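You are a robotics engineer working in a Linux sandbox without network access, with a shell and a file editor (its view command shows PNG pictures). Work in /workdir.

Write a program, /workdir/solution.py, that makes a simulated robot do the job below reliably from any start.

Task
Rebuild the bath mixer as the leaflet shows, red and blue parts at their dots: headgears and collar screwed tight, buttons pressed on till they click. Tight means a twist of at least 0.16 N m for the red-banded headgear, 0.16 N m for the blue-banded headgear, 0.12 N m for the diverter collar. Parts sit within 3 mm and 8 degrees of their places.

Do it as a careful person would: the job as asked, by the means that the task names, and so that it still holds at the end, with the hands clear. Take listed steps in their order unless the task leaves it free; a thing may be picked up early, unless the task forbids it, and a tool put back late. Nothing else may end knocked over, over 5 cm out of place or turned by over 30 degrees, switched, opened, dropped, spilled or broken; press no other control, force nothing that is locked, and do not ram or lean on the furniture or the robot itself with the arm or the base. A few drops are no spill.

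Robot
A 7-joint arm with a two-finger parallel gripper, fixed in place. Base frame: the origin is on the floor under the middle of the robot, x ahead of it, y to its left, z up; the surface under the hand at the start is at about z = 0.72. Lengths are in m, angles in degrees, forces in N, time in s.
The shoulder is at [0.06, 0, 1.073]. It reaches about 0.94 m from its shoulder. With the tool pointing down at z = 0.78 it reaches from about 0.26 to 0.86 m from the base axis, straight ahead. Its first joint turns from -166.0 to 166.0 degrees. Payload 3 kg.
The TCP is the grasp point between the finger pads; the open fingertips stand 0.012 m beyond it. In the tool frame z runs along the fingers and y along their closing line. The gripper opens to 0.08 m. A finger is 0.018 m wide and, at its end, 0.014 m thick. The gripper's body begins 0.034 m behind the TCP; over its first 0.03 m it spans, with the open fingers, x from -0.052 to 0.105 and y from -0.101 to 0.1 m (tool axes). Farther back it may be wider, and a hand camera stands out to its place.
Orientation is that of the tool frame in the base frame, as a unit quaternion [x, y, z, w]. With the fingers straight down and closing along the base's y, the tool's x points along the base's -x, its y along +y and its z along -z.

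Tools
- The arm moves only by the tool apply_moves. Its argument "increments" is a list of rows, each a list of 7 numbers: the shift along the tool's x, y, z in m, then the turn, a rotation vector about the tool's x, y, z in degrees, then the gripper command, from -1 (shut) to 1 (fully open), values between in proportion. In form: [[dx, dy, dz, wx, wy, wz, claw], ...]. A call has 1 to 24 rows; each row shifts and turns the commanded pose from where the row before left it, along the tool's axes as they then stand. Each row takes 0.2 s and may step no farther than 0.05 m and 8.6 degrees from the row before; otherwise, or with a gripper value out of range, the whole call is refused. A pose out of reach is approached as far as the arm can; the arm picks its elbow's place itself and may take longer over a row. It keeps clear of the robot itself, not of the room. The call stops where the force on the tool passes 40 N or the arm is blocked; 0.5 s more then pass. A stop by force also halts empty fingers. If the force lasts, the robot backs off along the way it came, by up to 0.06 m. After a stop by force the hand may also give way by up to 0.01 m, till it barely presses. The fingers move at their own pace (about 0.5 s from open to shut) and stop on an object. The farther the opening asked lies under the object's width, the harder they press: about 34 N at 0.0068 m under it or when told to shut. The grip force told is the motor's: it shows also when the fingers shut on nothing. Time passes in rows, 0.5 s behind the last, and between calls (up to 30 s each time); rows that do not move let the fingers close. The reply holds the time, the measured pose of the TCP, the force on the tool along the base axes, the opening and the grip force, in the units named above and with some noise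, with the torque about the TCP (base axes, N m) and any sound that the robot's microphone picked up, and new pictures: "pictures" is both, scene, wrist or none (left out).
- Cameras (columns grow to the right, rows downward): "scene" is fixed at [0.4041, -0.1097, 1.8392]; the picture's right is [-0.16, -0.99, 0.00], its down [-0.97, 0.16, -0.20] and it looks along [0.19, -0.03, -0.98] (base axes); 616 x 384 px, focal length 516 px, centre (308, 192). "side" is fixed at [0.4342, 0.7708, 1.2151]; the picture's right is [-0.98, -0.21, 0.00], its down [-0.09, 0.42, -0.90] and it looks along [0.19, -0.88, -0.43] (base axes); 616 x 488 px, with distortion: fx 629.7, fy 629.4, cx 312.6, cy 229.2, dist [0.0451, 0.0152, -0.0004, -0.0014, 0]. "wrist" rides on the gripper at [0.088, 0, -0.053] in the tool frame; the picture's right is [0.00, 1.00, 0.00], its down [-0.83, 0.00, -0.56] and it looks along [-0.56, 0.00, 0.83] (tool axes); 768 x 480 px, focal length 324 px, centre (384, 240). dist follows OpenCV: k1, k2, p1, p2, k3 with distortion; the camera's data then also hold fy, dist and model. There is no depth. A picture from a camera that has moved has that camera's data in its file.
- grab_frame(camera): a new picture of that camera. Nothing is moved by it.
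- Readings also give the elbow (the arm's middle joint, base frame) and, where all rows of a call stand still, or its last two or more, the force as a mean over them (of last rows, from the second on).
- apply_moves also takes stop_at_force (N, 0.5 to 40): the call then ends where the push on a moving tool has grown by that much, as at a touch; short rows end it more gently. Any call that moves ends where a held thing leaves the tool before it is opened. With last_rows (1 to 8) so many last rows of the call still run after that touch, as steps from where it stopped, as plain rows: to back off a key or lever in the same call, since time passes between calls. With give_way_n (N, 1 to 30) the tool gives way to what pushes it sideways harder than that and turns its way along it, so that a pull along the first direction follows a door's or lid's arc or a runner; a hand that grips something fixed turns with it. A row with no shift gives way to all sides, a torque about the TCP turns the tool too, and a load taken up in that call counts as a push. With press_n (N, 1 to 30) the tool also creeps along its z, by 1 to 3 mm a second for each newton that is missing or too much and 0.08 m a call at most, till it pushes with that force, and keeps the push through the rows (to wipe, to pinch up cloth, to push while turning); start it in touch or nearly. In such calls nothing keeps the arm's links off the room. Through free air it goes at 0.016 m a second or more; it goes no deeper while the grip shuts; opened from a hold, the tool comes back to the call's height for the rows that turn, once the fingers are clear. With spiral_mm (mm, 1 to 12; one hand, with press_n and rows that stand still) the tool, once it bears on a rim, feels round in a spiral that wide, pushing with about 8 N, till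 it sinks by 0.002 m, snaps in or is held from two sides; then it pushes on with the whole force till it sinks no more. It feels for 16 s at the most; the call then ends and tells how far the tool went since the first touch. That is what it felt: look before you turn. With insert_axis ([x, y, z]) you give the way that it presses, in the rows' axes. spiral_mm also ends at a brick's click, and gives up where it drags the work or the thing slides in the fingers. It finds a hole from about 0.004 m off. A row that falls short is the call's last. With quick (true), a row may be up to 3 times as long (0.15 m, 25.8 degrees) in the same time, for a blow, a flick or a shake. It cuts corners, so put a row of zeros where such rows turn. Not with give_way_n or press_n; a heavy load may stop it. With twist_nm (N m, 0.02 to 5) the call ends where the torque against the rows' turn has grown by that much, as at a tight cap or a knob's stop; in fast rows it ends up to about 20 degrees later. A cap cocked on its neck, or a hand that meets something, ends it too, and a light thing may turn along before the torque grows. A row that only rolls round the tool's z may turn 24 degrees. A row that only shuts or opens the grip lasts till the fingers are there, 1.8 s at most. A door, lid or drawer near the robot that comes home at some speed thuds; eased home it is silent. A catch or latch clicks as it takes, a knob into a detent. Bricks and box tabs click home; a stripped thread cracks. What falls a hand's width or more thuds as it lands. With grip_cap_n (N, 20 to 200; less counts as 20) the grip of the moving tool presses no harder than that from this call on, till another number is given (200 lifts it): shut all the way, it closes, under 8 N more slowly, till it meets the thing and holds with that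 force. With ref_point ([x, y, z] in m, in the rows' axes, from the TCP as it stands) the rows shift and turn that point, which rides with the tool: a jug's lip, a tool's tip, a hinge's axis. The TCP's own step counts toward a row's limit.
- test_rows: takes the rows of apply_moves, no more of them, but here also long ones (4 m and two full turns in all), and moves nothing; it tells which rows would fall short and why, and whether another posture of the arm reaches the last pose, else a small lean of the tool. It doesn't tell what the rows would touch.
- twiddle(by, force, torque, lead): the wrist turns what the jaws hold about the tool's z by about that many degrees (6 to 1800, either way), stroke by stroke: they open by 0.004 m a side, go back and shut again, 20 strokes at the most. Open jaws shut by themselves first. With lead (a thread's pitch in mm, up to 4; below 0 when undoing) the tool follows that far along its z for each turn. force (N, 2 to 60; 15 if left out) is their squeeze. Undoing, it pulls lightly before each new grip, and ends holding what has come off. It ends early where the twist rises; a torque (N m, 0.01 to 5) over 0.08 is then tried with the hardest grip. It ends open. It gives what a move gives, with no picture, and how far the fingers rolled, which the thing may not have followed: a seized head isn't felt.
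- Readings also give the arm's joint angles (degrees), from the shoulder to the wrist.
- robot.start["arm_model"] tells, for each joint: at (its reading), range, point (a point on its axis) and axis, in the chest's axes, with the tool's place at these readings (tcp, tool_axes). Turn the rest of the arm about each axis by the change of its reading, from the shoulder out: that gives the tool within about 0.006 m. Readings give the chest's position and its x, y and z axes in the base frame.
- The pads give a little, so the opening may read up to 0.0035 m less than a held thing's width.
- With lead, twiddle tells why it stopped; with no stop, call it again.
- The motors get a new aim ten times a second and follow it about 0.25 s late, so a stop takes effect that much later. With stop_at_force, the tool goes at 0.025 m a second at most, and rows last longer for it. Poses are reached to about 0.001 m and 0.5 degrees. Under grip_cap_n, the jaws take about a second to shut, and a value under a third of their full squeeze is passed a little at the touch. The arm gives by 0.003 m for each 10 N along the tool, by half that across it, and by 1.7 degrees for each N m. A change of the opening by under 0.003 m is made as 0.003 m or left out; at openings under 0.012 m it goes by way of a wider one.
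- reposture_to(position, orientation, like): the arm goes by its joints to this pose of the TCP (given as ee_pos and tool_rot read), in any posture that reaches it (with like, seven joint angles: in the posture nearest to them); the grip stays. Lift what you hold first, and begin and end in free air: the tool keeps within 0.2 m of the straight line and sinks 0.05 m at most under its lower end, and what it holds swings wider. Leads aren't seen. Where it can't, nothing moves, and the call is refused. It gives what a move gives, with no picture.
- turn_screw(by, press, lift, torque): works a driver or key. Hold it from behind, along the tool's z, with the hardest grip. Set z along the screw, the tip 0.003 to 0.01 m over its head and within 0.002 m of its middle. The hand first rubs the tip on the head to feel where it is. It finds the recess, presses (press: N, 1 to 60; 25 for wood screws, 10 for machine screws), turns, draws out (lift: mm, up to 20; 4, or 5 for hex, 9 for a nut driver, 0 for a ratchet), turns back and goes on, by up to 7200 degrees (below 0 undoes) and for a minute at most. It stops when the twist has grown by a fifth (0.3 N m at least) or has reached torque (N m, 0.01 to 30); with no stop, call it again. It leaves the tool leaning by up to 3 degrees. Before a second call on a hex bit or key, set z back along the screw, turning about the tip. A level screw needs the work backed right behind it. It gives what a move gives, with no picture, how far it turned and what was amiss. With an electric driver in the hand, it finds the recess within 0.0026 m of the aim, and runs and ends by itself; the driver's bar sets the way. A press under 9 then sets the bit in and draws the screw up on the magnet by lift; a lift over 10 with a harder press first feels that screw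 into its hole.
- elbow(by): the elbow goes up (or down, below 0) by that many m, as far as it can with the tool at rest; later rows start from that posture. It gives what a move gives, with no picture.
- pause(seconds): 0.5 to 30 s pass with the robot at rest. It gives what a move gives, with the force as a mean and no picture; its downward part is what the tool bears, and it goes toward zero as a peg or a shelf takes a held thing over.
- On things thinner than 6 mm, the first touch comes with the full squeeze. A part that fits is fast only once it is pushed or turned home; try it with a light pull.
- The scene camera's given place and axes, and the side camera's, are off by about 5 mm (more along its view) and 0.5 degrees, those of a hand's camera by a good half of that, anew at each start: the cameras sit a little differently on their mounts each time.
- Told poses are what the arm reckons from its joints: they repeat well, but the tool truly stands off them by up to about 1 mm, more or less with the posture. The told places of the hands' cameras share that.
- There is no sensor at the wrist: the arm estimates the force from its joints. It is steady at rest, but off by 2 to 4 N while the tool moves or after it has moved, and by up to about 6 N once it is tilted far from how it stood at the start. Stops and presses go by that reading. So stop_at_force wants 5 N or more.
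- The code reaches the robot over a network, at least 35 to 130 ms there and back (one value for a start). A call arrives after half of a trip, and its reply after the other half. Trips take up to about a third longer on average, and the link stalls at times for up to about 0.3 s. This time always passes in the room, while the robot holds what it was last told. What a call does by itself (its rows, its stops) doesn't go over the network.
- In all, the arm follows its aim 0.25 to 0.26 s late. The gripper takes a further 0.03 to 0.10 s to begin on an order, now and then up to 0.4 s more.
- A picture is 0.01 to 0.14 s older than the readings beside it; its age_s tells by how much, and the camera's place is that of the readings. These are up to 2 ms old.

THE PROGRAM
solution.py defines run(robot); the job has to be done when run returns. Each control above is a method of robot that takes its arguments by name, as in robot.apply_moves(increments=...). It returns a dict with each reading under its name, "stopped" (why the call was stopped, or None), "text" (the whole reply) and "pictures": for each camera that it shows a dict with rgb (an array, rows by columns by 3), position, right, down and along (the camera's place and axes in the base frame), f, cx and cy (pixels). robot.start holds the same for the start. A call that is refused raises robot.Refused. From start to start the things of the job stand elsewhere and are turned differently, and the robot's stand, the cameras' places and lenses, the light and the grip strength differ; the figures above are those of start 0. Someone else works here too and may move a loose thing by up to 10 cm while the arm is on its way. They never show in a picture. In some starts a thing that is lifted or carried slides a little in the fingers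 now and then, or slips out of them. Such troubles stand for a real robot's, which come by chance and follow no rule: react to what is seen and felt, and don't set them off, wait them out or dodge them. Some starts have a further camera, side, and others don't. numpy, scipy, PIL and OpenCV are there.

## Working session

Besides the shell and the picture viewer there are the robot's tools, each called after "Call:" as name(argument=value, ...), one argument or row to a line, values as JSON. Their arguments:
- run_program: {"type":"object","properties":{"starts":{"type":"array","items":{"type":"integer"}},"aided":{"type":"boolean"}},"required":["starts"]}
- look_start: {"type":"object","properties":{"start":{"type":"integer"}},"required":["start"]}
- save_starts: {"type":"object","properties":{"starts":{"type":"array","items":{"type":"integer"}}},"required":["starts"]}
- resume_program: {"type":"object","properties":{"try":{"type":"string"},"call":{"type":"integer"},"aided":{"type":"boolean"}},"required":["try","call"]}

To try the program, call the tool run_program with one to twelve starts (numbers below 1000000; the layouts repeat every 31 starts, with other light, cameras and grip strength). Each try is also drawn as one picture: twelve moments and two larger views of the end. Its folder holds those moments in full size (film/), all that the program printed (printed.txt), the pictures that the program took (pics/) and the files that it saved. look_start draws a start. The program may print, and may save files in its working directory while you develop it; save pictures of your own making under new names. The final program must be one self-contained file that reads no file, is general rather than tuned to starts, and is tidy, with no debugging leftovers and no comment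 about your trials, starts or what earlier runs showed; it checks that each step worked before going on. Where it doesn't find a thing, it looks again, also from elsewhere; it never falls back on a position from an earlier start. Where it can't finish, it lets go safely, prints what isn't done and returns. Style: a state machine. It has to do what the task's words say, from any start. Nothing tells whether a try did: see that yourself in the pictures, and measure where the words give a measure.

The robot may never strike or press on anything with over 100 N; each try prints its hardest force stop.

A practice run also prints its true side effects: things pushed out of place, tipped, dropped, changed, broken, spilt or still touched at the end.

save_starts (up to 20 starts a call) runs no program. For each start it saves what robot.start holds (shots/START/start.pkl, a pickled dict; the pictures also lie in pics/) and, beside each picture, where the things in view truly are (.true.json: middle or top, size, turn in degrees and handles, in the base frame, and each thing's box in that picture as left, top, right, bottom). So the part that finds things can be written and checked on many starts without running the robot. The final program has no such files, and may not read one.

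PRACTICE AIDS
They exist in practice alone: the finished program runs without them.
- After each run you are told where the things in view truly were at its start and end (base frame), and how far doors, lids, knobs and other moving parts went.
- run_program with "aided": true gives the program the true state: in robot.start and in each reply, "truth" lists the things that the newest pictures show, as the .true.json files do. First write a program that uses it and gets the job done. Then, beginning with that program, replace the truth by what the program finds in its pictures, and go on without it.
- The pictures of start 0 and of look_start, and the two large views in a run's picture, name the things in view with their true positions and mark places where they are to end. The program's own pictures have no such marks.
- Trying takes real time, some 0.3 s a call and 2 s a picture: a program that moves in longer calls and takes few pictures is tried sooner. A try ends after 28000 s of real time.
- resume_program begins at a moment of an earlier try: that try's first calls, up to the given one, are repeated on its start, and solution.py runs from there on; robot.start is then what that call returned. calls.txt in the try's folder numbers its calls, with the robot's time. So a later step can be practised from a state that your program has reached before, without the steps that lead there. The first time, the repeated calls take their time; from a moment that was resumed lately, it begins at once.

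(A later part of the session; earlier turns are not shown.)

```bash
cd /workdir && ls && wc -l src/*.py && cat build.sh
```

```text
build.sh
dev
pics
py
runs
shots
solution.py
src
start0
tmp
  101 src/a_head.py
   98 src/b_picture.py
  232 src/c_shapes.py
  138 src/d_things.py
  221 src/e_find.py
  358 src/f_arm.py
  588 src/g_job.py
 1736 total
#!/bin/bash
# ./build.sh            -> final program;  ./build.sh dev [hook.py] -> with the development harness
cd /workdir
if [ "$1" = dev ]; then cat src/*.py dev/z_dev.py $2 > solution.py; else cat src/*.py > solution.py; fi
python3 -m py_compile solution.py && rm -rf __pycache__ && wc -l solution.py
```

```bash
cd /workdir && cat src/g_job.py
```

```text
# ---------------------------------------------------------------- the job

class State(Enum):
    FIND_BODY = auto()
    MEASURE_BODY = auto()
    NEXT_PART = auto()
    SURVEY = auto()
    SEARCH = auto()
    MEASURE = auto()
    PULL_TRAY = auto()
    SLIDE = auto()
    PICK = auto()
    PUT_DOWN = auto()
    CARRY = auto()
    INSERT = auto()
    PRESS = auto()
    SCREW = auto()
    TIGHTEN = auto()
    UNSCREW = auto()
    CHECK = auto()
    GIVE_UP = auto()
    RETURN_TRAYS = auto()
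    PARK = auto()
    DONE = auto()


PATIENCE = 24
AFTER_PATIENCE = {State.GIVE_UP: State.RETURN_TRAYS, State.RETURN_TRAYS: State.PARK, State.PARK: State.DONE}
AFTER_BLOCK = {State.PULL_TRAY: State.SURVEY, State.SLIDE: State.SURVEY, State.PICK: State.SEARCH,
               State.PUT_DOWN: State.SEARCH, State.INSERT: State.CHECK, State.SCREW: State.TIGHTEN}
OVERVIEW = 0.92
CLEAR = 0.805


class Job:
    """The state machine: each state is a method that returns the next state."""

    def __init__(self, robot):
        self.arm = Arm(robot)
        self.bench = Bench()
        self.calibrated = False
        self.then = State.NEXT_PART     # where to go on once the body has been measured
        self.visits = Counter()         # how often each state has run for the part in work
        self.part = None                # the part in work
        self.leads = []                 # the poses where it may be
        self.lookouts = []              # the places and wrist angles from which it is yet to be sought
        self.misses = []                # the grips that have failed on it
        self.goal = None                # where it is to sit, as seen from close by
        self.fast = False               # whether it has been felt to be tight or heard to click

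    def run(self):
        state = State.FIND_BODY
        while state is not State.DONE:
            self.visits[state] += 1
            state = self.step(state) if self.visits[state] <= PATIENCE else AFTER_PATIENCE.get(state, State.GIVE_UP)
        missing = [part.name for part in self.bench.parts if not part.fitted]
        print("Not done: " + ", ".join(missing) + "." if missing else "The mixer is rebuilt.")

    def step(self, state):
        arm = self.arm
        try:
            try:
                return getattr(self, state.name.lower())()
            except (Blocked, arm.robot.Refused):
                print(f"A move was stopped in {state.name}.")
                if arm.held is None:
                    arm.grip(max(arm.opening, arm.width + 0.008))
                arm.feel(0.03 * UP, force=20)
                return AFTER_BLOCK.get(state, state) if arm.held is None else state
        except Dropped:
            print(f"The {self.part.name} slipped out of the fingers.")
            arm.held, self.part.strayed = None, True
            arm.grip(self.part.width + 2 * PLAY)
            self.seek_from(arm.tool.place)
            return State.CHECK if gap(arm.tool.place, self.bench.seat(self.part).place) < 0.02 else State.SEARCH

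    # ------------------------------------------------------------ getting about

    def hang(self, tool):
        """How far the hand, or what it holds, reaches down below the TCP."""
        low = underside(tool, HAND + finger_boxes(self.arm.opening))
        if self.arm.held is not None:
            pose = tool.times(self.arm.held)
            low = min(low, pose.place[2] + lowest(self.part, pose.turn))
        return tool.place[2] - low

    def has_room(self, tools):
        cloud, boxes = self.bench.obstacles(tools[0].place), HAND + finger_boxes(self.arm.opening)
        return all(clearance(tool, boxes, cloud) > 0.01 for tool in tools)

    def travel(self, goal):
        """Goes to the goal by way of a height where neither the hand nor what it holds meets anything."""
        arm = self.arm
        if arm.held is None and gap(arm.aim.place, goal.place) < 0.01 and arm.aim.place[2] > CLEAR:
            if self.has_room(path(arm.aim, goal, 0.02)):
                return arm.move(goal)
        level = max(self.bench.top + max(self.hang(arm.aim), self.hang(goal)) + 0.012, goal.place[2])
        arm.rise(level)
        arm.move(goal.at(level))
        if level > goal.place[2] + MM:
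            arm.move(goal, 0.02)

    def look_from(self, place, yaw):
        self.travel(pointing_down(within_reach(place), yaw))
        return self.arm.look()

    def look_round(self, place, z, angles):
        """Pictures of a place from several sides, from as near, as low and as far apart as leaves the hand room."""
        place, outward = within_reach(at_height(place, z)), azimuth(place)
        for back, share, lift in product((0, 0.05, 0.1, 0.2), (1, 0.7, 0.45, 0.2), np.arange(0, 0.07, 0.01)):
            lookout = place + lift * UP - back * heading(outward)
            views = [pointing_down(lookout, outward + share * angle) for angle in angles]
            if self.has_room([views[0], *path(views[0], views[-1], 1)]):
                break
        if wrist_angle(self.arm.aim) > 0:
            views.reverse()
        self.travel(views[0])
        pictures = [self.arm.look()]
        for view in views[1:]:
            self.arm.roll(wrist_angle(view) - wrist_angle(self.arm.aim))
            pictures.append(self.arm.look())
        return pictures

    def inspect(self, place, z, fit):
        """The score and the pose that fit finds in close pictures; if the score is poor, it looks from other sides."""
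        found = []
        for angles in ((-85, 0, 85), (-55, 25, 55)):
            found.append(fit(self.look_round(place, z, angles)))
            if found[-1][0] > 0.45:
                break
        return max(found, key=first)

    def reach_for(self, tool, opening):
        """Opens the hand above that pose and feels its way down to it; tells whether it got there untouched."""
        arm, near = self.arm, tool.shifted(-0.03 * tool.axis)
        arm.opening = opening
        self.travel(near.at(max(near.place[2], CLEAR + 0.005)))
        if not all(arm.feel(goal.place - arm.aim.place) for goal in (near, tool)):
            return False
        arm.settle(tool)
        return True

    def let_go(self, opening):
        """Opens the hand and draws it back along the fingers."""
        self.arm.held = None
        self.arm.grip(opening)
        self.arm.withdraw(-0.03 * self.arm.aim.axis)

    # ------------------------------------------------------------ the body

    def find_body(self):
        for radius, angle in ((0.5, 0), (0.42, 30), (0.6, -30)):
            for direction in (20, -15, 55, -50, 90):
                picture = self.look_from(SHOULDER + radius * heading(direction) + 1.0 * UP, direction + angle)
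                body = next(body_candidates(picture), None)
                if body is not None:
                    self.bench.body = body
                    return State.MEASURE_BODY
        return State.GIVE_UP

    def measure_body(self):
        """Measures the body from all round. The first time, this also tells how the camera sits on the hand."""
        body = self.bench.body
        pictures = [self.look_from(body.apply([-0.03, 0, 0.25]), body.yaw)]
        body = min(body_candidates(pictures[0]), key=lambda seen: gap(seen.place, body.place), default=None)
        if body is None:
            return State.FIND_BODY
        self.bench.body = body
        if self.calibrated:
            pictures += self.look_round(body.place, OVERVIEW, (-50, 50))
            body = refine(pictures, self.bench.mixer(), body.at(TABLE), [0.005, 0.005, MM, 0, 0, 2],
                          reaches=FAR_REACHES)
        else:
            pictures += self.look_round(body.place, TABLE + 0.14, (-80, -30, 30, 80))
            for side in (1, -1):
                pictures += self.look_round(body.apply([0, side * TAP_PITCH, 0]), TABLE + 0.13, (-60, 60))
            self.arm.mount, body = calibrate(pictures, body)
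        if self.bench.mixer().score(pictures, body) < (0.35 if self.calibrated else 0.55):
            return State.MEASURE_BODY
        self.bench.body, self.calibrated = body, True
        return self.then

    # ------------------------------------------------------------ finding the next part

    def next_part(self):
        self.part = next((part for part in self.bench.parts if not part.fitted), None)
        if self.part is None:
            return State.RETURN_TRAYS
        self.visits, self.misses = Counter(), []
        self.seek_from(self.bench.tray(self.part.tray).place)
        return State.SURVEY

    def seek_from(self, place):
        """Plans where a search is to look: round that place first, then ever farther off, then all again askew."""
        grid = [self.bench.body.apply([x, y, 0]) for x in (0.02, -0.12, -0.26) for y in (0, 0.2, -0.2, 0.4, -0.4)]
        grid.sort(key=lambda other: gap(other, place))
        self.lookouts = [(place, angle) for angle in (0, 80, -80)]
        self.lookouts += [(other, angle) for angle in (0, 70) for other in grid]

    def look_at_tray(self, side):
        """A picture of the whole tray, which also updates the tray's pose; None if there is no such picture."""
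        tray = self.bench.tray(side)
        for height, angle in ((0, 0), (0, 0), (0.05, 0), (0.1, 25), (0.1, -25)):
            picture = self.look_from(at_height(tray.apply([-0.035, 0, 0]), OVERVIEW + height), tray.yaw + angle)
            seen, whole = min(trays_in(picture), key=lambda each: gap(each[0].place, tray.place), default=(tray, False))
            if gap(seen.place, tray.place) < 0.2:
                tray = seen if whole else Pose(seen.place, tray.turn)
                if whole:
                    self.bench.trays[side] = tray
                    self.bench.homes.setdefault(side, tray)
                    return picture
        return None

    def survey(self):
        """Looks over the part's tray, and notes where each of its parts stands now."""
        self.arm.opening = WIDE
        picture = self.look_at_tray(self.part.tray)
        if picture is None:
            return State.SEARCH
        loose = [part for part in self.bench.parts if part.tray == self.part.tray and not part.fitted]
        found = survey(picture, loose, self.bench.screens(picture.tool.place, loose))
        for part, poses in found.items():
            part.pose = poses[0] if poses else part.pose
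        self.leads = found[self.part][:2]
        return State.MEASURE

    def search(self):
        """Looks for a part that has strayed and may rest in any way, on the table, in a tray or on the board."""
        part, bench = self.part, self.bench
        self.arm.opening, part.pose, part.strayed = WIDE, None, True
        while self.lookouts:
            place, angle = self.lookouts.pop(0)
            picture = self.look_round(place, OVERVIEW - 0.03, [angle])[0]
            hits = [(score, pose) for level in (TABLE + TRAY_FLOOR / 2, TABLE + BOARD.high[2])
                    for score, pose in spot(picture, part, level, turns_at(part, part.leans), bench.solids(), 0.17)
                    if score > 0.2 and abs(bench.floor(pose.place) - level) < 0.005]
            hits = [(score - 2 * gap(middle_of(part, pose), place), pose) for score, pose in hits]
            self.leads = [pose for _, pose in distinct(hits, part)[:2]]
            if self.leads:
                return State.MEASURE
        return State.GIVE_UP

    def measure(self):
        """Takes a close look at the best lead."""
        if not self.leads:
            return State.SEARCH
        part, bench = self.part, self.bench
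        lead = part.pose = self.leads.pop(0)
        middle = middle_of(part, lead)
        if gap(middle, SHOULDER) > REACH and bench.tray_under(middle) is not None:
            return State.PULL_TRAY
        self.arm.opening = WIDE
        screens = bench.screens(middle, [part])

        def fit(pictures):
            score, pose = pin_down(pictures, part, lead, screens)
            upright = score > 0.45 and not part.strayed and not self.misses
            return (score, pose) if upright else any_way_up(pictures, part, middle, screens)

        score, pose = self.inspect(middle, max(TABLE + 0.1, middle[2] + part.lathe.height / 2 + 0.035), fit)
        part.pose = None
        if score > 0.35 and not (part.strayed and bench.taken(part, pose)):
            if gap(middle_of(part, pose), middle) < 0.012:
                part.pose = pose
                return State.PICK
            self.leads.insert(0, pose)
        return State.MEASURE

    # ------------------------------------------------------------ the trays

    def drag_tray(self, side, shift):
        """Slides a tray over the table by its near wall."""
        tray, boxes = self.bench.trays[side], HAND + finger_boxes(0.022)
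        places = [tray.apply([0.0015 - TRAY_SIZE[0] / 2, y, 0.021]) for y in (0, 0.02, -0.02, 0.04, -0.04)]
        cloud = points_on(self.bench.solids())
        tool = max((pointing_down(place, tray.yaw + angle) for place in places for angle in (90, -90)),
                   key=lambda tool: merit(tool, boxes, cloud, 90 * side))
        if self.reach_for(tool, 0.022):
            self.arm.grip(0)
            if 0.001 < self.arm.width < 0.006:
                self.arm.feel(shift, 0.005, force=20)
                self.bench.shift_tray(side, at_height(self.arm.tool.place - tool.place, 0))
        self.let_go(0.022)

    def pull_tray(self):
        """Pulls the tray along its own length till its parts are within reach."""
        part, bench = self.part, self.bench
        side = bench.tray_under(middle_of(part, part.pose))
        way = -heading(bench.trays[side].yaw - 2 * side)
        places = [middle_of(other, other.pose) for other in bench.parts_in(side)]
        length = 0.02
        while max(gap(place + length * way, SHOULDER) for place in places) > REACH - 0.008 and length < 0.15:
            length += 0.005
        self.drag_tray(side, length * way)
        self.leads = [part.pose]
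        return State.MEASURE if part.strayed else State.SURVEY

    def return_trays(self):
        """Pushes each tray back till it is seen where it stood."""
        self.arm.opening = WIDE
        for side, home in self.bench.homes.items():
            if self.look_at_tray(side) and gap(self.bench.trays[side].place, home.place) > 0.012:
                self.drag_tray(side, home.place - self.bench.trays[side].place)
                return State.RETURN_TRAYS
        return State.PARK

    # ------------------------------------------------------------ picking and carrying

    def best_grip(self):
        """The grip that leaves the hand most room and is unlike those that have failed; None if there is no room."""
        part, bench = self.part, self.bench
        middle = middle_of(part, part.pose)
        cloud, movable = bench.obstacles(middle, [part]), points_on(bench.walls() + bench.pieces([part]))

        def worth(grip):
            tool, boxes = grip.tool, HAND + finger_boxes(grip.opening) + finger_boxes(grip.width)
            failures = sum(gap(miss.place, tool.place) < 0.004 and abs(miss.matrix[:, 1] @ tool.matrix[:, 1]) > 0.85
                           for miss in self.misses)
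            return merit(tool, boxes, cloud) - grip.cost - 0.012 * failures

        choices = [grip for grip in grips(part, bench.floor(middle)) if not straddles(grip, movable)]
        grip = max(choices, key=worth, default=None)
        return grip if grip and clearance(grip.tool, HAND, cloud) > 0 else None

    def hemmed_in(self, grip):
        """Whether the part rests on a floor where even that grip lacks room. After a miss, it asks for more."""
        part, bench = self.part, self.bench
        middle = middle_of(part, part.pose)
        if part.pose.place[2] + lowest(part, part.pose.turn) > bench.floor(middle) + 0.005:
            return False
        least = 2 * MM if self.misses else -MM
        return grip is None or clearance(grip.tool, finger_boxes(grip.opening), bench.obstacles(middle, [part])) < least

    def slide(self):
        """Draws a part that is hemmed in out into the open, with the fingertips pressing on its top."""
        part, arm, bench = self.part, self.arm, self.bench
        points, shift, opening = part.model.cloud(part.pose), bench.way_out(part), 0.006
        top = points[points[:, 2] > points[:, 2].max() - MM].mean(0) + FINGERTIPS * UP
        cloud, boxes = bench.obstacles(top, [part]), HAND + finger_boxes(opening)

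        def worth(tool):
            return min(merit(each, boxes, cloud) for each in (tool, tool.shifted(shift))) - gap(tool.place, top)

        tool = max((pointing_down(top + lead * unit(shift), yaw)
                    for lead in (0, 0.004, 0.008) for yaw in range(0, 360, 15)), key=worth)
        part.pose, part.strayed = part.pose.shifted(shift), True
        self.seek_from(part.pose.place)
        if self.reach_for(tool.shifted(0.003 * UP), opening):
            arm.wipe(shift)
        arm.withdraw(0.03 * UP)
        return State.SURVEY

    def pick(self):
        """Feels its way round the part, looks whether it is still there, grips it and lifts it free."""
        part, arm, grip = self.part, self.arm, self.best_grip()
        if self.hemmed_in(grip) and self.visits[State.SLIDE] < len(self.misses) + 2:
            return State.SLIDE
        if grip is None:
            return State.SEARCH
        screens = self.bench.screens(part.pose.place, [part])
        if self.reach_for(grip.tool, grip.opening):
            score, _ = best_shift([arm.look()], part.model, part.pose, lattice([0.0015, 0.0015, 0], 0.5 * MM), screens)
            if score > 0.22:
                arm.grip(0)
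                picture = arm.look()
                held = picture.tool.inverse().times(part.pose)
                square = held.lean > 172 and grip.width == part.width
                least, most = (grip.width - 0.003, grip.width + 0.0015) if square else (0.005, grip.width + 0.004)
                if least < arm.width < most:
                    arm.held = gripped(picture, part, held, screens) if square else held
                    if arm.feel(0.025 * UP, force=15):
                        part.pose = None
                        return State.CARRY if square else State.PUT_DOWN
        self.misses.append(grip.tool)
        self.let_go(grip.opening)
        return State.SEARCH if part.strayed else State.SURVEY

    def put_down(self):
        """Sets the part down on the bare table, as upright as the hand can turn it, to be taken anew."""
        part, arm = self.part, self.arm
        _, tool = min(placings(part, arm.held, self.bench.bare_spot(part)), key=first)
        self.travel(tool.shifted(0.05 * UP))
        arm.feel(tool.place - arm.aim.place, 0.002, force=9)
        arm.ease_off()
        pose, part.strayed = arm.tool.times(arm.held), True
        self.leads = [pose]
        self.seek_from(pose.place)
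        self.let_go(arm.width + 2 * PLAY)
        return State.MEASURE

    def holds_well(self, picture):
        """Looks how the part sits in the fingers now; tells whether that is clear."""
        if self.arm.width < 0.3 * self.part.width:
            raise Dropped
        score, self.arm.held = watch(picture, self.part, self.arm.held)
        return score > 0.12

    def carry(self):
        """Brings the part over its seat, and looks at both from there."""
        part, arm, bench = self.part, self.arm, self.bench
        seat, boxes = bench.seat(part), HAND + finger_boxes(part.width + 2 * PLAY)
        cloud = bench.obstacles(seat.place, [part])
        tool = max(tool_poses(part, seat.shifted(0.003 * UP), arm.held),
                   key=lambda tool: merit(tool, boxes, cloud, 40 if part.twist else 0))
        spin = tool.times(arm.held).turn
        self.travel(Pose(at_height(seat.place, bench.top + 0.012), spin).times(arm.held.inverse()))
        picture = arm.look()
        if not self.holds_well(picture):
            return State.PUT_DOWN
        screens = part.model.placed(picture.tool.times(arm.held)) + [(box, bench.body) for box in PIPES]
        body = refine([picture], bench.mixer(), bench.body, [MM, MM, 0, 0, 0, 0.5], screens)
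        if bench.mixer().score([picture], body, screens) < 0.25 or gap(body.place, bench.body.place) > 0.003:
            self.then = State.CARRY
            return State.MEASURE_BODY
        self.goal = Pose(body.apply([0, part.side * TAP_PITCH, part.seat]), spin)
        return State.INSERT

    # ------------------------------------------------------------ fitting

    def foot(self):
        """The height of the held part's foot over the body's."""
        return self.arm.tool.apply(self.arm.held.place)[2] - self.bench.body.place[2]

    def holding_at(self, foot):
        """The tool's pose that has the held part on its goal's axis, with its foot at that height."""
        return self.goal.at(self.bench.body.place[2] + foot).times(self.arm.held.inverse())

    def line_up(self, stack, hover):
        """Brings the part close above what it goes on, and onto its axis; tells whether it sits well in the fingers."""
        arm, body = self.arm, self.bench.body
        arm.feel(self.holding_at(hover).place - arm.aim.place)
        picture = arm.look()
        if not self.holds_well(picture):
            return False
        axis = refine([picture], stack, Pose(at_height(self.goal.place, body.place[2]), body.turn),
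                      [0.7 * MM, 0.7 * MM, 0, 0, 0, 0], self.part.model.placed(picture.tool.times(arm.held)), (2, 1.5))
        self.goal = Pose(at_height(axis.place, self.goal.place[2]), self.goal.turn)
        arm.settle(self.holding_at(hover))
        return True

    def enter(self, depth, spread):
        """Lowers the part; where it catches, it tries so far to each side. Tells whether it went in."""
        arm, lined_up = self.arm, self.arm.aim
        for offset in [ZERO, ZERO] + [spread * heading(angle) for angle in (0, 180, 60, 240, 120, 300)]:
            arm.follow(path(arm.aim, lined_up.shifted(offset).at(arm.aim.place[2]), MM))
            arm.feel((depth - self.foot()) * UP, 0.002)
            arm.ease_off()
            if self.foot() < max(self.part.entered, depth + 1.7 * MM):
                return True
            arm.withdraw(0.004 * UP)
        return False

    def insert(self):
        """Puts the part into its place. If that fails twice, it is put down and taken anew."""
        part, arm = self.part, self.arm
        stack, again = self.bench.stack(part.side), self.visits[State.INSERT] % 2 == 0
        hover = max(pose.place[2] + lathe.height for lathe, pose in stack.pieces) + 0.005
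        if not self.line_up(stack, hover):
            return State.PUT_DOWN
        arm.clicked = self.fast = False
        depth = max(part.depth, FLANGE + FINGERTIPS - arm.held.place[2])
        if not self.enter(depth, (1.6 if again else 0.8) * MM):
            arm.feel((hover - self.foot()) * UP)
            return State.PUT_DOWN if again else State.CARRY
        if part.twist:
            arm.held = None
            return State.SCREW
        if part.kind == "piston":
            arm.feel((depth - self.foot()) * UP, 0.0015, force=30)
            arm.ease_off()
        self.let_go(part.width + 2 * PLAY)
        self.fast = arm.clicked
        return State.PRESS if part.kind in ("piston", "button") and not self.fast else State.CHECK

    def press(self):
        """Presses the piston or a button home with the shut fingertips."""
        arm = self.arm
        touch = self.goal.place[2] + self.part.lathe.height + FINGERTIPS
        above = pointing_down(at_height(self.goal.place, touch + 0.022), arm.aim.yaw)
        arm.move(above, 0.01)
        arm.grip(0)
        if arm.feel(-0.014 * UP, 0.003, force=33):
            arm.feel(-0.025 * UP, 0.0012, force=33)
        arm.withdraw(above.place - arm.aim.place)
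        self.fast = arm.clicked
        return State.CHECK

    def take_at(self, foot, tips, wrist):
        """Lets go of the screwed part, turns the wrist to that angle and takes the part again."""
        arm = self.arm
        arm.grip(self.part.girth + 0.008)
        arm.roll(wrist - wrist_angle(arm.aim))
        place = at_height(self.goal.place, self.bench.body.place[2] + foot + tips + FINGERTIPS)
        arm.settle(pointing_down(place, arm.tool.yaw))
        arm.grip(0)

    def screw(self):
        """Runs the part down its thread to just short of its seat."""
        for foot in self.part.seat + THREAD * np.linspace(1, 0.2, 5):
            self.take_at(foot, self.part.tips, 100)
            self.arm.roll(-200)
        return State.TIGHTEN

    def twist_borne(self):
        """Turns on a little, holds still and lets go. The twist that the part bore is the drop in the torque."""
        arm = self.arm
        arm.follow([arm.aim.spun(angle) for angle in (1, 2, 3, 4, 4, 4, 4)])
        loaded = arm.reply["torque"][2]
        arm.grip(self.part.girth + 0.008)
        arm.follow([arm.aim] * 3)
        return loaded - arm.reply["torque"][2]

    def tighten(self):
        """Turns on slowly, a headgear by its hexagon, till the part has borne more than its twist three times."""
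        part, arm = self.part, self.arm
        twist, proofs = part.twist + 0.08, []
        for _ in range(24):
            wrist = wrist_angle(arm.aim)
            self.take_at(part.seat, HEXAGON if part.kind == "headgear" else part.tips, wrist + 120 * (wrist < -30))
            arm.follow([arm.aim.spun(angle) for angle in np.linspace(0, 20 if proofs else 60, 25)[1:]], twist_nm=twist)
            borne = self.twist_borne()
            if borne > twist:
                proofs.append(borne)
            if len(proofs) == 3:
                print(f"The {part.name} bears a twist of {np.median(proofs):.2f} N m.")
                break
        self.fast = len(proofs) == 3
        self.let_go(part.girth + 0.008)
        return State.CHECK

    def unscrew(self):
        """Undoes a part that has not run down its thread, so that it can be started again."""
        part = self.part
        for foot in part.seat + THREAD * np.linspace(0.5, 1, 6):
            self.take_at(foot, part.tips, -100)
            self.arm.roll(200)
        self.let_go(part.girth + 0.008)
        self.leads = [part.pose]
        return State.MEASURE

    def check(self):
        """Looks whether the part sits in its place, and chooses the remedy if it doesn't."""
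        part, bench = self.part, self.bench
        self.arm.opening, part.pose = WIDE, bench.seat(part)
        body_scores = []

        def fit(pictures):
            mixer, screens = bench.mixer(), part.model.placed(part.pose)
            bench.body = refine(pictures, mixer, bench.body, [2 * MM, 2 * MM, 0, 0, 0, 1], screens, FAR_REACHES)
            body_scores.append(mixer.score(pictures, bench.body, screens))
            return on_stack(pictures, part, bench.seat(part), bench.screens(part.pose.place, [part]))

        score, part.pose = self.inspect(part.pose.place, part.pose.place[2] + part.lathe.height + 0.035, fit)
        if max(body_scores) < 0.36 and self.visits[State.MEASURE_BODY] < 2:
            self.then = State.CHECK
            return State.MEASURE_BODY
        seat = bench.seat(part)
        if score < 0.3:
            self.seek_from(seat.place)
            return State.SEARCH
        on_axis = gap(part.pose.place, seat.place) < 0.0028 and part.pose.lean < 7
        square = part.kind != "handle" or abs(wrap(part.pose.yaw - seat.yaw, 90)) < 6
        seated = on_axis and square and part.pose.place[2] < seat.place[2] + 0.002
        if seated and (self.fast or not (part.twist or part.kind == "button")):
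            part.fitted = True
            print(f"The {part.name} is fitted.")
            return State.NEXT_PART
        part.strayed, self.goal = True, seat
        if part.twist:
            return State.TIGHTEN if seated else State.UNSCREW
        return State.PRESS if on_axis and part.kind in ("piston", "button") else State.PICK

    # ------------------------------------------------------------ the end

    def give_up(self):
        if self.arm.held is not None:
            self.put_down()
        return State.RETURN_TRAYS

    def park(self):
        self.arm.rise(OVERVIEW + 0.03)
        return State.DONE


def run(robot):
    Job(robot).run()
```

```bash
cd /workdir && cat src/c_shapes.py src/d_things.py
```

```text
# ---------------------------------------------------------------- shapes and their fit to pictures

class Box:
    """A block between two corners."""

    def __init__(self, one, other):
        self.low, self.high = np.minimum(one, other) * MM, np.maximum(one, other) * MM

    def hides(self, points, eye):
        way = np.where(np.abs(points - eye) < 1e-9, 1e-9, points - eye)
        a, b = (self.low - eye) / way, (self.high - eye) / way
        enter, leave = np.minimum(a, b).max(-1), np.maximum(a, b).min(-1)
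        return (enter < leave) & (enter < 1)

    def distance(self, points):
        """How far the points are outside the block; below 0 inside it."""
        beyond = np.maximum(self.low - points, points - self.high)
        return np.linalg.norm(np.maximum(beyond, 0), axis=-1) + np.minimum(beyond.max(-1), 0)

    @cached_property
    def corners(self):
        return np.array(list(product(*zip(self.low, self.high))))

    @cached_property
    def cloud(self):
        """Points on the block's faces."""
        counts = np.ceil((self.high - self.low) / (6 * MM)).astype(int) + 1
        points = np.stack(np.meshgrid(*map(np.linspace, self.low, self.high, counts)), -1).reshape(-1, 3)
        return points[self.distance(points) > -1e-6]


class Lathe:
    """A turned solid. Its section runs up the outside; each corner is (radius, height, marks, paint).

    The mark "o" says that the corner shows as a rim, "|" that the face after it shows its flanks.
    """
    CELL = 0.25 * MM
    MARCH = np.cumsum(np.linspace(0.9, 4.5, 24)) * MM

    def __init__(self, *corners):
        self.corners = [(c[0] * MM, c[1] * MM, *(c[2:] + ("", ""))[:2]) for c in corners]
        self.section = np.array([c[:2] for c in self.corners])
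        self.radius, self.height = self.section.max(0)
        cells = np.round(self.section / self.CELL).astype(np.int32)
        solid = cv2.fillPoly(np.zeros(cells.max(0)[::-1] + 2, np.uint8), [cells], 1)
        solid = cv2.erode(solid, np.ones((3, 3), np.uint8))
        solid[0] = 0
        self.solid = solid > 0

    def faces(self):
        return zip(self.corners, self.corners[1:])

    def hides(self, points, eye):
        steps = points[:, None] + unit(eye - points)[:, None] * self.MARCH[:, None]
        column = np.minimum(np.hypot(steps[..., 0], steps[..., 1]) / self.CELL + 0.5, self.solid.shape[1] - 1)
        row = np.clip(steps[..., 2] / self.CELL + 0.5, 0, self.solid.shape[0] - 1)
        return self.solid[row.astype(int), column.astype(int)].any(1)

    def contour(self, eye, spacing):
        """Points on the rims and flanks, and the lines' directions there."""
        points, directions = [np.zeros((0, 3))], [np.zeros((0, 3))]
        for radius, z, marks, _ in self.corners:
            if "o" in marks:
                spokes = spokes_for(radius, spacing)
                points.append(radius * spokes + z * UP)
                directions.append(np.cross(UP, spokes))
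        for (r0, z0, marks, _), (r1, z1, _, _) in self.faces():
            if "|" in marks:
                cosine = (r0 + (r1 - r0) / (z1 - z0) * (eye[2] - z0)) / max(np.hypot(eye[0], eye[1]), 1e-6)
                count = max(1, round((z1 - z0) / spacing))
                for side in (1, -1) if abs(cosine) < 0.95 else ():
                    spoke = heading(bearing(eye) + side * np.degrees(np.arccos(cosine)))
                    low, high = r0 * spoke + z0 * UP, r1 * spoke + z1 * UP
                    points.append(low + np.outer((np.arange(count) + 0.5) / count, high - low))
                    directions.append(np.tile(unit(high - low), (count, 1)))
        return np.vstack(points), np.vstack(directions)

    def patches(self, spacing):
        """Points on each face, with the face's paint."""
        for (r0, z0, _, paint), (r1, z1, _, _) in self.faces():
            count = max(1, round(np.hypot(r1 - r0, z1 - z0) / spacing))
            for share in (np.arange(count) + 0.5) / count:
                radius = r0 + share * (r1 - r0)
                yield paint, radius * spokes_for(radius, spacing) + (z0 + share * (z1 - z0)) * UP

    @cached_property
    def cloud(self):
        return np.vstack([points for _, points in self.patches(4 * MM)])


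def spokes_for(radius, spacing):
    angles = np.linspace(0, 2 * np.pi, max(6, int(2 * np.pi * radius / spacing)), endpoint=False)
    return np.stack([np.cos(angles), np.sin(angles), 0 * angles], 1)


class Model:
    """Turned solids that are fixed to each other, each with its pose."""

    def __init__(self, *pieces):
        self.pieces = [piece if isinstance(piece, tuple) else (piece, Pose(ZERO)) for piece in pieces]

    def placed(self, pose):
        return [(lathe, pose.times(own)) for lathe, own in self.pieces]

    def contour(self, picture, pose, screens=(), spacing=1.5 * MM):
        """The contour points that the picture shows, and the contour's normals in the picture."""
        points, directions = [], []
        for lathe, own in self.placed(pose):
            p, d = lathe.contour(own.undo(picture.eye), spacing)
            points.append(own.apply(p))
            directions.append(own.turn.apply(d))
        points, directions = np.vstack(points), np.vstack(directions)
        seen = picture.sees(points, [*self.placed(pose), *screens])
        points, directions = points[seen], directions[seen]
        along = unit(picture.project(points + 1e-4 * directions) - picture.project(points))
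        return points, along[:, ::-1] * [-1, 1]

    def match(self, picture, pose, shifts, screens=(), broad=False):
        """How well the picture shows the model, up to 1, for each shift of the pose; None if it is out of sight.

        Lines that fall together count once, and a match that holds in one direction only counts for little.
        Chrome looks grey, and paint bright, only from above, where they mirror the ceiling.
        """
        points, normals = self.contour(picture, pose, screens, 2 * MM)
        if len(points) < 15:
            return None
        rays = unit(points - picture.eye) * np.linalg.norm(pose.place - picture.eye)
        weights = 1 / np.exp(-cdist(rays, rays, "sqeuclidean") / MM ** 2).sum(1)
        weights /= weights.sum()
        doubled = np.stack([normals[:, 0] ** 2 - normals[:, 1] ** 2, 2 * normals[:, 0] * normals[:, 1]], 1)
        grain = sample(picture.broad_grain if broad else picture.grain, picture.project(points + shifts[:, None]))
        agreement = (grain * doubled).sum(2) * weights
        scores = agreement.sum(1) - 0.6 * np.linalg.norm(agreement @ (doubled - weights @ doubled), axis=1)
        shares = []
        from_above = min(pose.axis[2], unit(picture.eye - pose.place)[2]) > 0.7
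        for paint, own in self.patches.items():
            points = pose.apply(own)
            points = points[picture.sees(points, [*self.placed(pose), *screens])]
            if len(points) >= 4 and (from_above or paint not in ("grey", "bright")):
                pixels = picture.project(points + shifts[:, None])
                shares.append(sample(picture.paints[paint] | picture.glare, pixels).mean(1))
        return scores - (0.6 * np.maximum(0.7 - np.mean(shares, 0), 0) if shares else 0)

    def in_sight(self, picture, pose, screens):
        """The share of the contour that the screens leave in sight."""
        left, whole = (len(self.contour(picture, pose, each, 3 * MM)[0]) for each in (screens, ()))
        return left / max(whole, 1)

    def score(self, pictures, pose, screens=()):
        """The mean match of the pictures. One in which the model is mostly hidden counts for little."""
        scores = [(self.match(picture, pose, np.zeros((1, 3)), screens), self.in_sight(picture, pose, screens))
                  for picture in pictures]
        return float(np.mean([0 if score is None else score[0] * min(share / 0.5, 1) for score, share in scores]))

    def cloud(self, pose):
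        """Points that lie close together all over the model."""
        return np.vstack([own.apply(points) for lathe, own in self.placed(pose)
                          for _, points in lathe.patches(1.5 * MM)])

    @cached_property
    def patches(self):
        found = {}
        for lathe, own in self.pieces:
            for paint, points in lathe.patches(3 * MM):
                found.setdefault(paint, []).append(own.apply(points))
        return {paint: np.vstack(points) for paint, points in found.items() if paint}


def points_on(solids):
    return np.vstack([np.zeros((0, 3))] + [pose.apply(solid.cloud) for solid, pose in solids])


def lattice(spans, step):
    """Shifts that fill a box, given by its half widths."""
    axes = [np.arange(-round(span / step), round(span / step) + 1) * step for span in spans]
    return np.stack(np.meshgrid(*axes), -1).reshape(-1, 3)


def best_shift(pictures, model, pose, shifts, screens=(), broad=False):
    """The score and the pose of the shift that matches best."""
    scores = [model.match(picture, pose, shifts, screens, broad) for picture in pictures]
    scores = [score for score in scores if score is not None]
    if not scores:
        return -1.0, pose
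    mean = np.mean(scores, 0)
    return float(mean.max()), Pose(pose.place + shifts[np.argmax(mean)], pose.turn)


FAR_REACHES = (4, 3, 2, 1.5)


def refine(pictures, model, pose, doubt, screens=(), reaches=(3, 2, 1.5), axes=None, mount=None):
    """Fits the model's contour to the edges in the pictures.

    doubt: how far the pose may be off, three shifts and three turns in the given axes (0: not at all).
    reaches: how many pixels to each side an edge is sought, round by round.
    With a mount given, the camera's mount error is fitted too, in place.
    """
    axes = Rotation.identity() if axes is None else axes
    scale = np.r_[doubt[:3], np.radians(doubt[3:]), MOUNT_DOUBT if mount is not None else []]
    free = scale > 0
    values = np.r_[np.zeros(6), mount if mount is not None else []]

    def posed(x):
        values[free] = x * scale[free]
        if mount is not None:
            mount[:] = values[6:]
            for picture in pictures:
                picture.set_mount(mount)
        return Pose(pose.place + axes.apply(values[:3]), Rotation.from_rotvec(axes.apply(values[3:6])) * pose.turn)

    def errors(x):
        now = posed(x)
        off = np.concatenate([((picture.project(now.apply(own)) - found) * normals).sum(1)
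                              for picture, own, found, normals in pairs]) / 0.5
        return np.r_[np.sign(off) * np.sqrt(np.log1p(off ** 2)) * 0.5, x]

    x = values[free] / scale[free]
    for reach in reaches:
        now, pairs = posed(x), []
        for picture in pictures:
            points, normals = model.contour(picture, now, screens)
            if len(points):
                pixels = picture.project(points)
                offset, good = picture.edges_near(pixels, normals, reach)
                edges = pixels + normals * offset[:, None]
                pairs.append((picture, now.undo(points)[good], edges[good], normals[good]))
        if pairs:
            x = least_squares(errors, x, max_nfev=12, xtol=1e-3, ftol=1e-4).x
    return posed(x)


# ---------------------------------------------------------------- the mixer and its parts

TAP_PITCH = 0.09
THREAD = 0.0044
FLANGE = 0.075
HEXAGON = 0.016
DOT_PLACES = {"red": np.array([-0.047, TAP_PITCH, 0.0302]), "blue": np.array([-0.047, -TAP_PITCH, 0.0302])}
DOT = Lathe((0, 0), (8.8, 0, "o"), (0, 0.1))
TAP = Lathe((0, 30), (22.4, 30), (22.4, 74.4, "o"), (12.8, 74.4), (12.8, 79.4, "o"), (10.5, 79.4, "o"), (10.5, 68),
            (0, 68))
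NECK = Lathe((0, 30), (12.5, 30), (12.5, 91.7, "o"), (8.8, 91.7, "o"), (8.8, 70), (0, 70))
BODY = Model(NECK, *[(TAP, Pose(np.array([0, side * TAP_PITCH, 0]))) for side in (1, -1)],
             *[(DOT, Pose(place)) for place in DOT_PLACES.values()])

BOARD = Box((-65, -135, 0), (45, 135, 29))
PIPES = [Box((-13, -66, 45), (13, 66, 72)), Box((-106, -11, 45), (-14, 11, 76))]
TRAY_WALLS = [Box((side * 107, -120, 0), (side * 110, 120, 16)) for side in (1, -1)]
TRAY_WALLS += [Box((-110, side * 117, 0), (110, side * 120, 16)) for side in (1, -1)]
TRAY_POST = Box((-79, -74, 0), (-53, -48, 12))
LEAFLET = [Box((155, -200, 60), (156, 200, 240)), Box((140, -200, 0), (300, 200, 8))]
TRAY_SIZE = np.array([0.22, 0.24])
TRAY_FLOOR = 0.004
TRAY_RIM = 0.016
RING_POST = 0.012

PISTON = Lathe((0, 0), (8, 0.8, "o|", "brass"), (8, 18.8, "o"), (6.5, 20), (5.5, 20, "|"), (5.5, 34),
               (6, 34, "o|", "grey"), (6, 44, "", "grey"), (4, 46, "o", "grey"), (0, 46))
COLLAR = Lathe((12.5, 0, "o"), (16, 0, "o|"), (16, 10), (15.8, 11.6, "o"), (14, 14, "o", "grey"), (6.4, 14, "o"),
               (6.4, 11), (12.5, 11))
JUMPER = Lathe((0, 0), (9.1, 0.2, "o"), (9.1, 3), (9.5, 3.1, "o|"), (9.5, 6, "o"), (8.2, 7, "", "brass"),
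               (4.7, 7, "|", "brass"), (4.8, 25.8, "o"), (3.9, 27, "o", "brass"), (0, 27))
RING = Lathe((13.3, 0, "o"), (17.5, 0, "o|", "orange"), (17.6, 4.5, "o", "orange"), (13.2, 4.5, "o"))
SHROUD = Lathe((19.3, 0, "o"), (22.1, 0, "o|"), (22, 18, "|"), (20, 25, "|"), (16, 31), (11.9, 33.9, "o|"),
               (12, 37, "o", "grey"), (4.9, 37, "o"), (4.9, 33), (19.3, 18))
HUB = Lathe((4.9, 0), (11, 1, "o|"), (10.9, 15, "o"), (10, 15.9, "o", "grey"), (5.8, 16, "o"), (4.9, 14.8, "o"))
SPOKE = Lathe((0, 10), (4, 10, "|"), (3.2, 19, "|"), (5, 24, "|"), (5, 28), (3, 29.5), (0, 29.5))
HANDLE = Model(HUB, *[(SPOKE, Pose(0.008 * UP, turned("z", angle) * turned("y", 90))) for angle in (0, 90, 180, 270)])


def headgear(colour):
    return Lathe((0, 3), (5.2, 3), (5.2, 0, "o"), (10, 0, "o"), (10, 4), (16.4, 4.7, "o|"), (16.4, 6, "", "brass"),
                 (12.5, 6, "", "brass"), (12.5, 20), (9, 20, "o|", colour), (9.1, 30.1, "o"), (8, 31, "", colour),
                 (4.3, 31, "o|", "brass"), (4.5, 58.5, "o"), (3.3, 59.8, "o"), (0, 60))


def button(colour):
    return Lathe((0, 8), (4.5, 8, "", "dark"), (4.5, 0, "o"), (10.2, 0.2, "o|", colour), (10, 10.2, "o", colour),
                 (8, 11.5, "", colour), (3.5, 11.8, "", "bright"), (0, 12))


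FINGERTIPS = 0.012


def finger_boxes(opening):
    """The two fingers in the tool's axes; they flare outwards above their pads."""
    inner = opening / 2 / MM
    steps = [(9.5, 0.5, 14.5, 12, -8), (11, 3, 22, -8, -20), (12, 8, 30, -20, -34)]
    return [Box((-x, side * (inner + near), low), (x, side * (inner + far), high))
            for x, near, far, low, high in steps for side in (1, -1)]


HAND = [Box((-21, -102, -34), (21, 102, -60)), Box((-32, -104, -60), (32, 104, -110)),
        Box((-53, -20, -47), (-30, 20, -92)), Box((68, -20, -44), (120, 20, -92)),
        Box((-50, -50, -100), (50, 50, -250))]


@dataclass(eq=False)
class Part:
    """A part of the mixer. Its heights on the body are those of its foot over the table."""
    kind: str
    model: Model
    side: int           # where it goes: 1 the hot tap, 0 the middle, -1 the cold tap
    tray: int           # the side of the tray that it comes in
    paint: str          # the paint by which it is spotted
    paint_at: float     # that paint's height over the foot
    tips: float         # the fingertips' height over the foot when it is carried
    width: float        # the opening of that grip
    entered: float      # under this height it is past every edge that it can catch on
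    depth: float        # where lowering it ends at the latest
    seat: float         # where it sits in the end
    twist: float = 0.0  # the twist that counts as tight, in N m
    pose: Pose = None   # where it was last seen
    strayed: bool = False
    fitted: bool = False

    @property
    def name(self):
        return {1: "hot ", 0: "diverter ", -1: "cold "}[self.side] + self.kind

    @property
    def lathe(self):
        return self.model.pieces[0][0]

    @property
    def girth(self):
        return 2 * self.lathe.radius

    @property
    def leans(self):
        """The leans of its axis at which it rests on a flat floor. A ring or a handle is the same upside down."""
        return {"piston": (0, 95), "collar": (0, 90, 180), "jumper": (0, 103), "headgear": (0, 103),
                "shroud": (0, 90, 130, 180), "button": (0, 90, 180)}.get(self.kind, (0,))

    @property
    def period(self):
        """The step between the turns about its axis at which it can be gripped and fitted."""
        return 90 if self.kind == "handle" else 10

    @property
    def in_hand(self):
        """Its pose in the tool's axes when it is gripped from above; a handle is taken between its spokes."""
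        return Pose((self.tips + FINGERTIPS) * UP, turned("y", 180) * turned("z", 45 if self.kind == "handle" else 0))

    def comes_to_rest(self, lean):
        """The lean that it takes when it is let go at this one; None if that is not sure."""
        if lean < np.degrees(np.arctan2(self.lathe.radius, 0.6 * self.lathe.height)):
            return 0
        return next((rest for rest in self.leans if abs(lean - rest) < 12), None)


def leaflet_parts():
    """The parts in the order of the leaflet. Their sizes, in millimetres, run from paint_at to seat as in Part."""
    def part(kind, shape, side, tray, paint, *sizes, twist=0.0):
        model = shape if isinstance(shape, Model) else Model(shape)
        return Part(kind, model, side, tray, paint, *(size * MM for size in sizes), twist)

    taps = ((1, "red"), (-1, "blue"))
    return [part("piston", PISTON, 0, 1, "grey", 42, 21.5, 11.5, 89.9, 73.5, 70),
            part("collar", COLLAR, 0, -1, "grey", 14, 2.5, 31, 89.5, 84, 82, twist=0.12),
            *[part("jumper", JUMPER, side, side, "brass", 12, 15, 9, 75, 66, 68) for side, _ in taps],
            *[part("ring", RING, side, side, "orange", 4, -0.5, 34.3, 78, 74.7, 74.7) for side, _ in taps],
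            *[part("headgear", headgear(colour), side, side, colour, 27, 22, 17, 84, 77.5, 76, twist=0.16)
              for side, colour in taps],
            *[part("shroud", SHROUD, side, side, "grey", 37, 9, 43, 87.5, 82.7, 75) for side, _ in taps],
            *[part("handle", HANDLE, side, side, "grey", 16, 2.5, 31.3, 118, 109.5, 112) for side, _ in taps],
            *[part("button", button(colour), side, side, colour, 9, 2.5, 19.5, 132, 127, 129) for side, colour in taps]]
```

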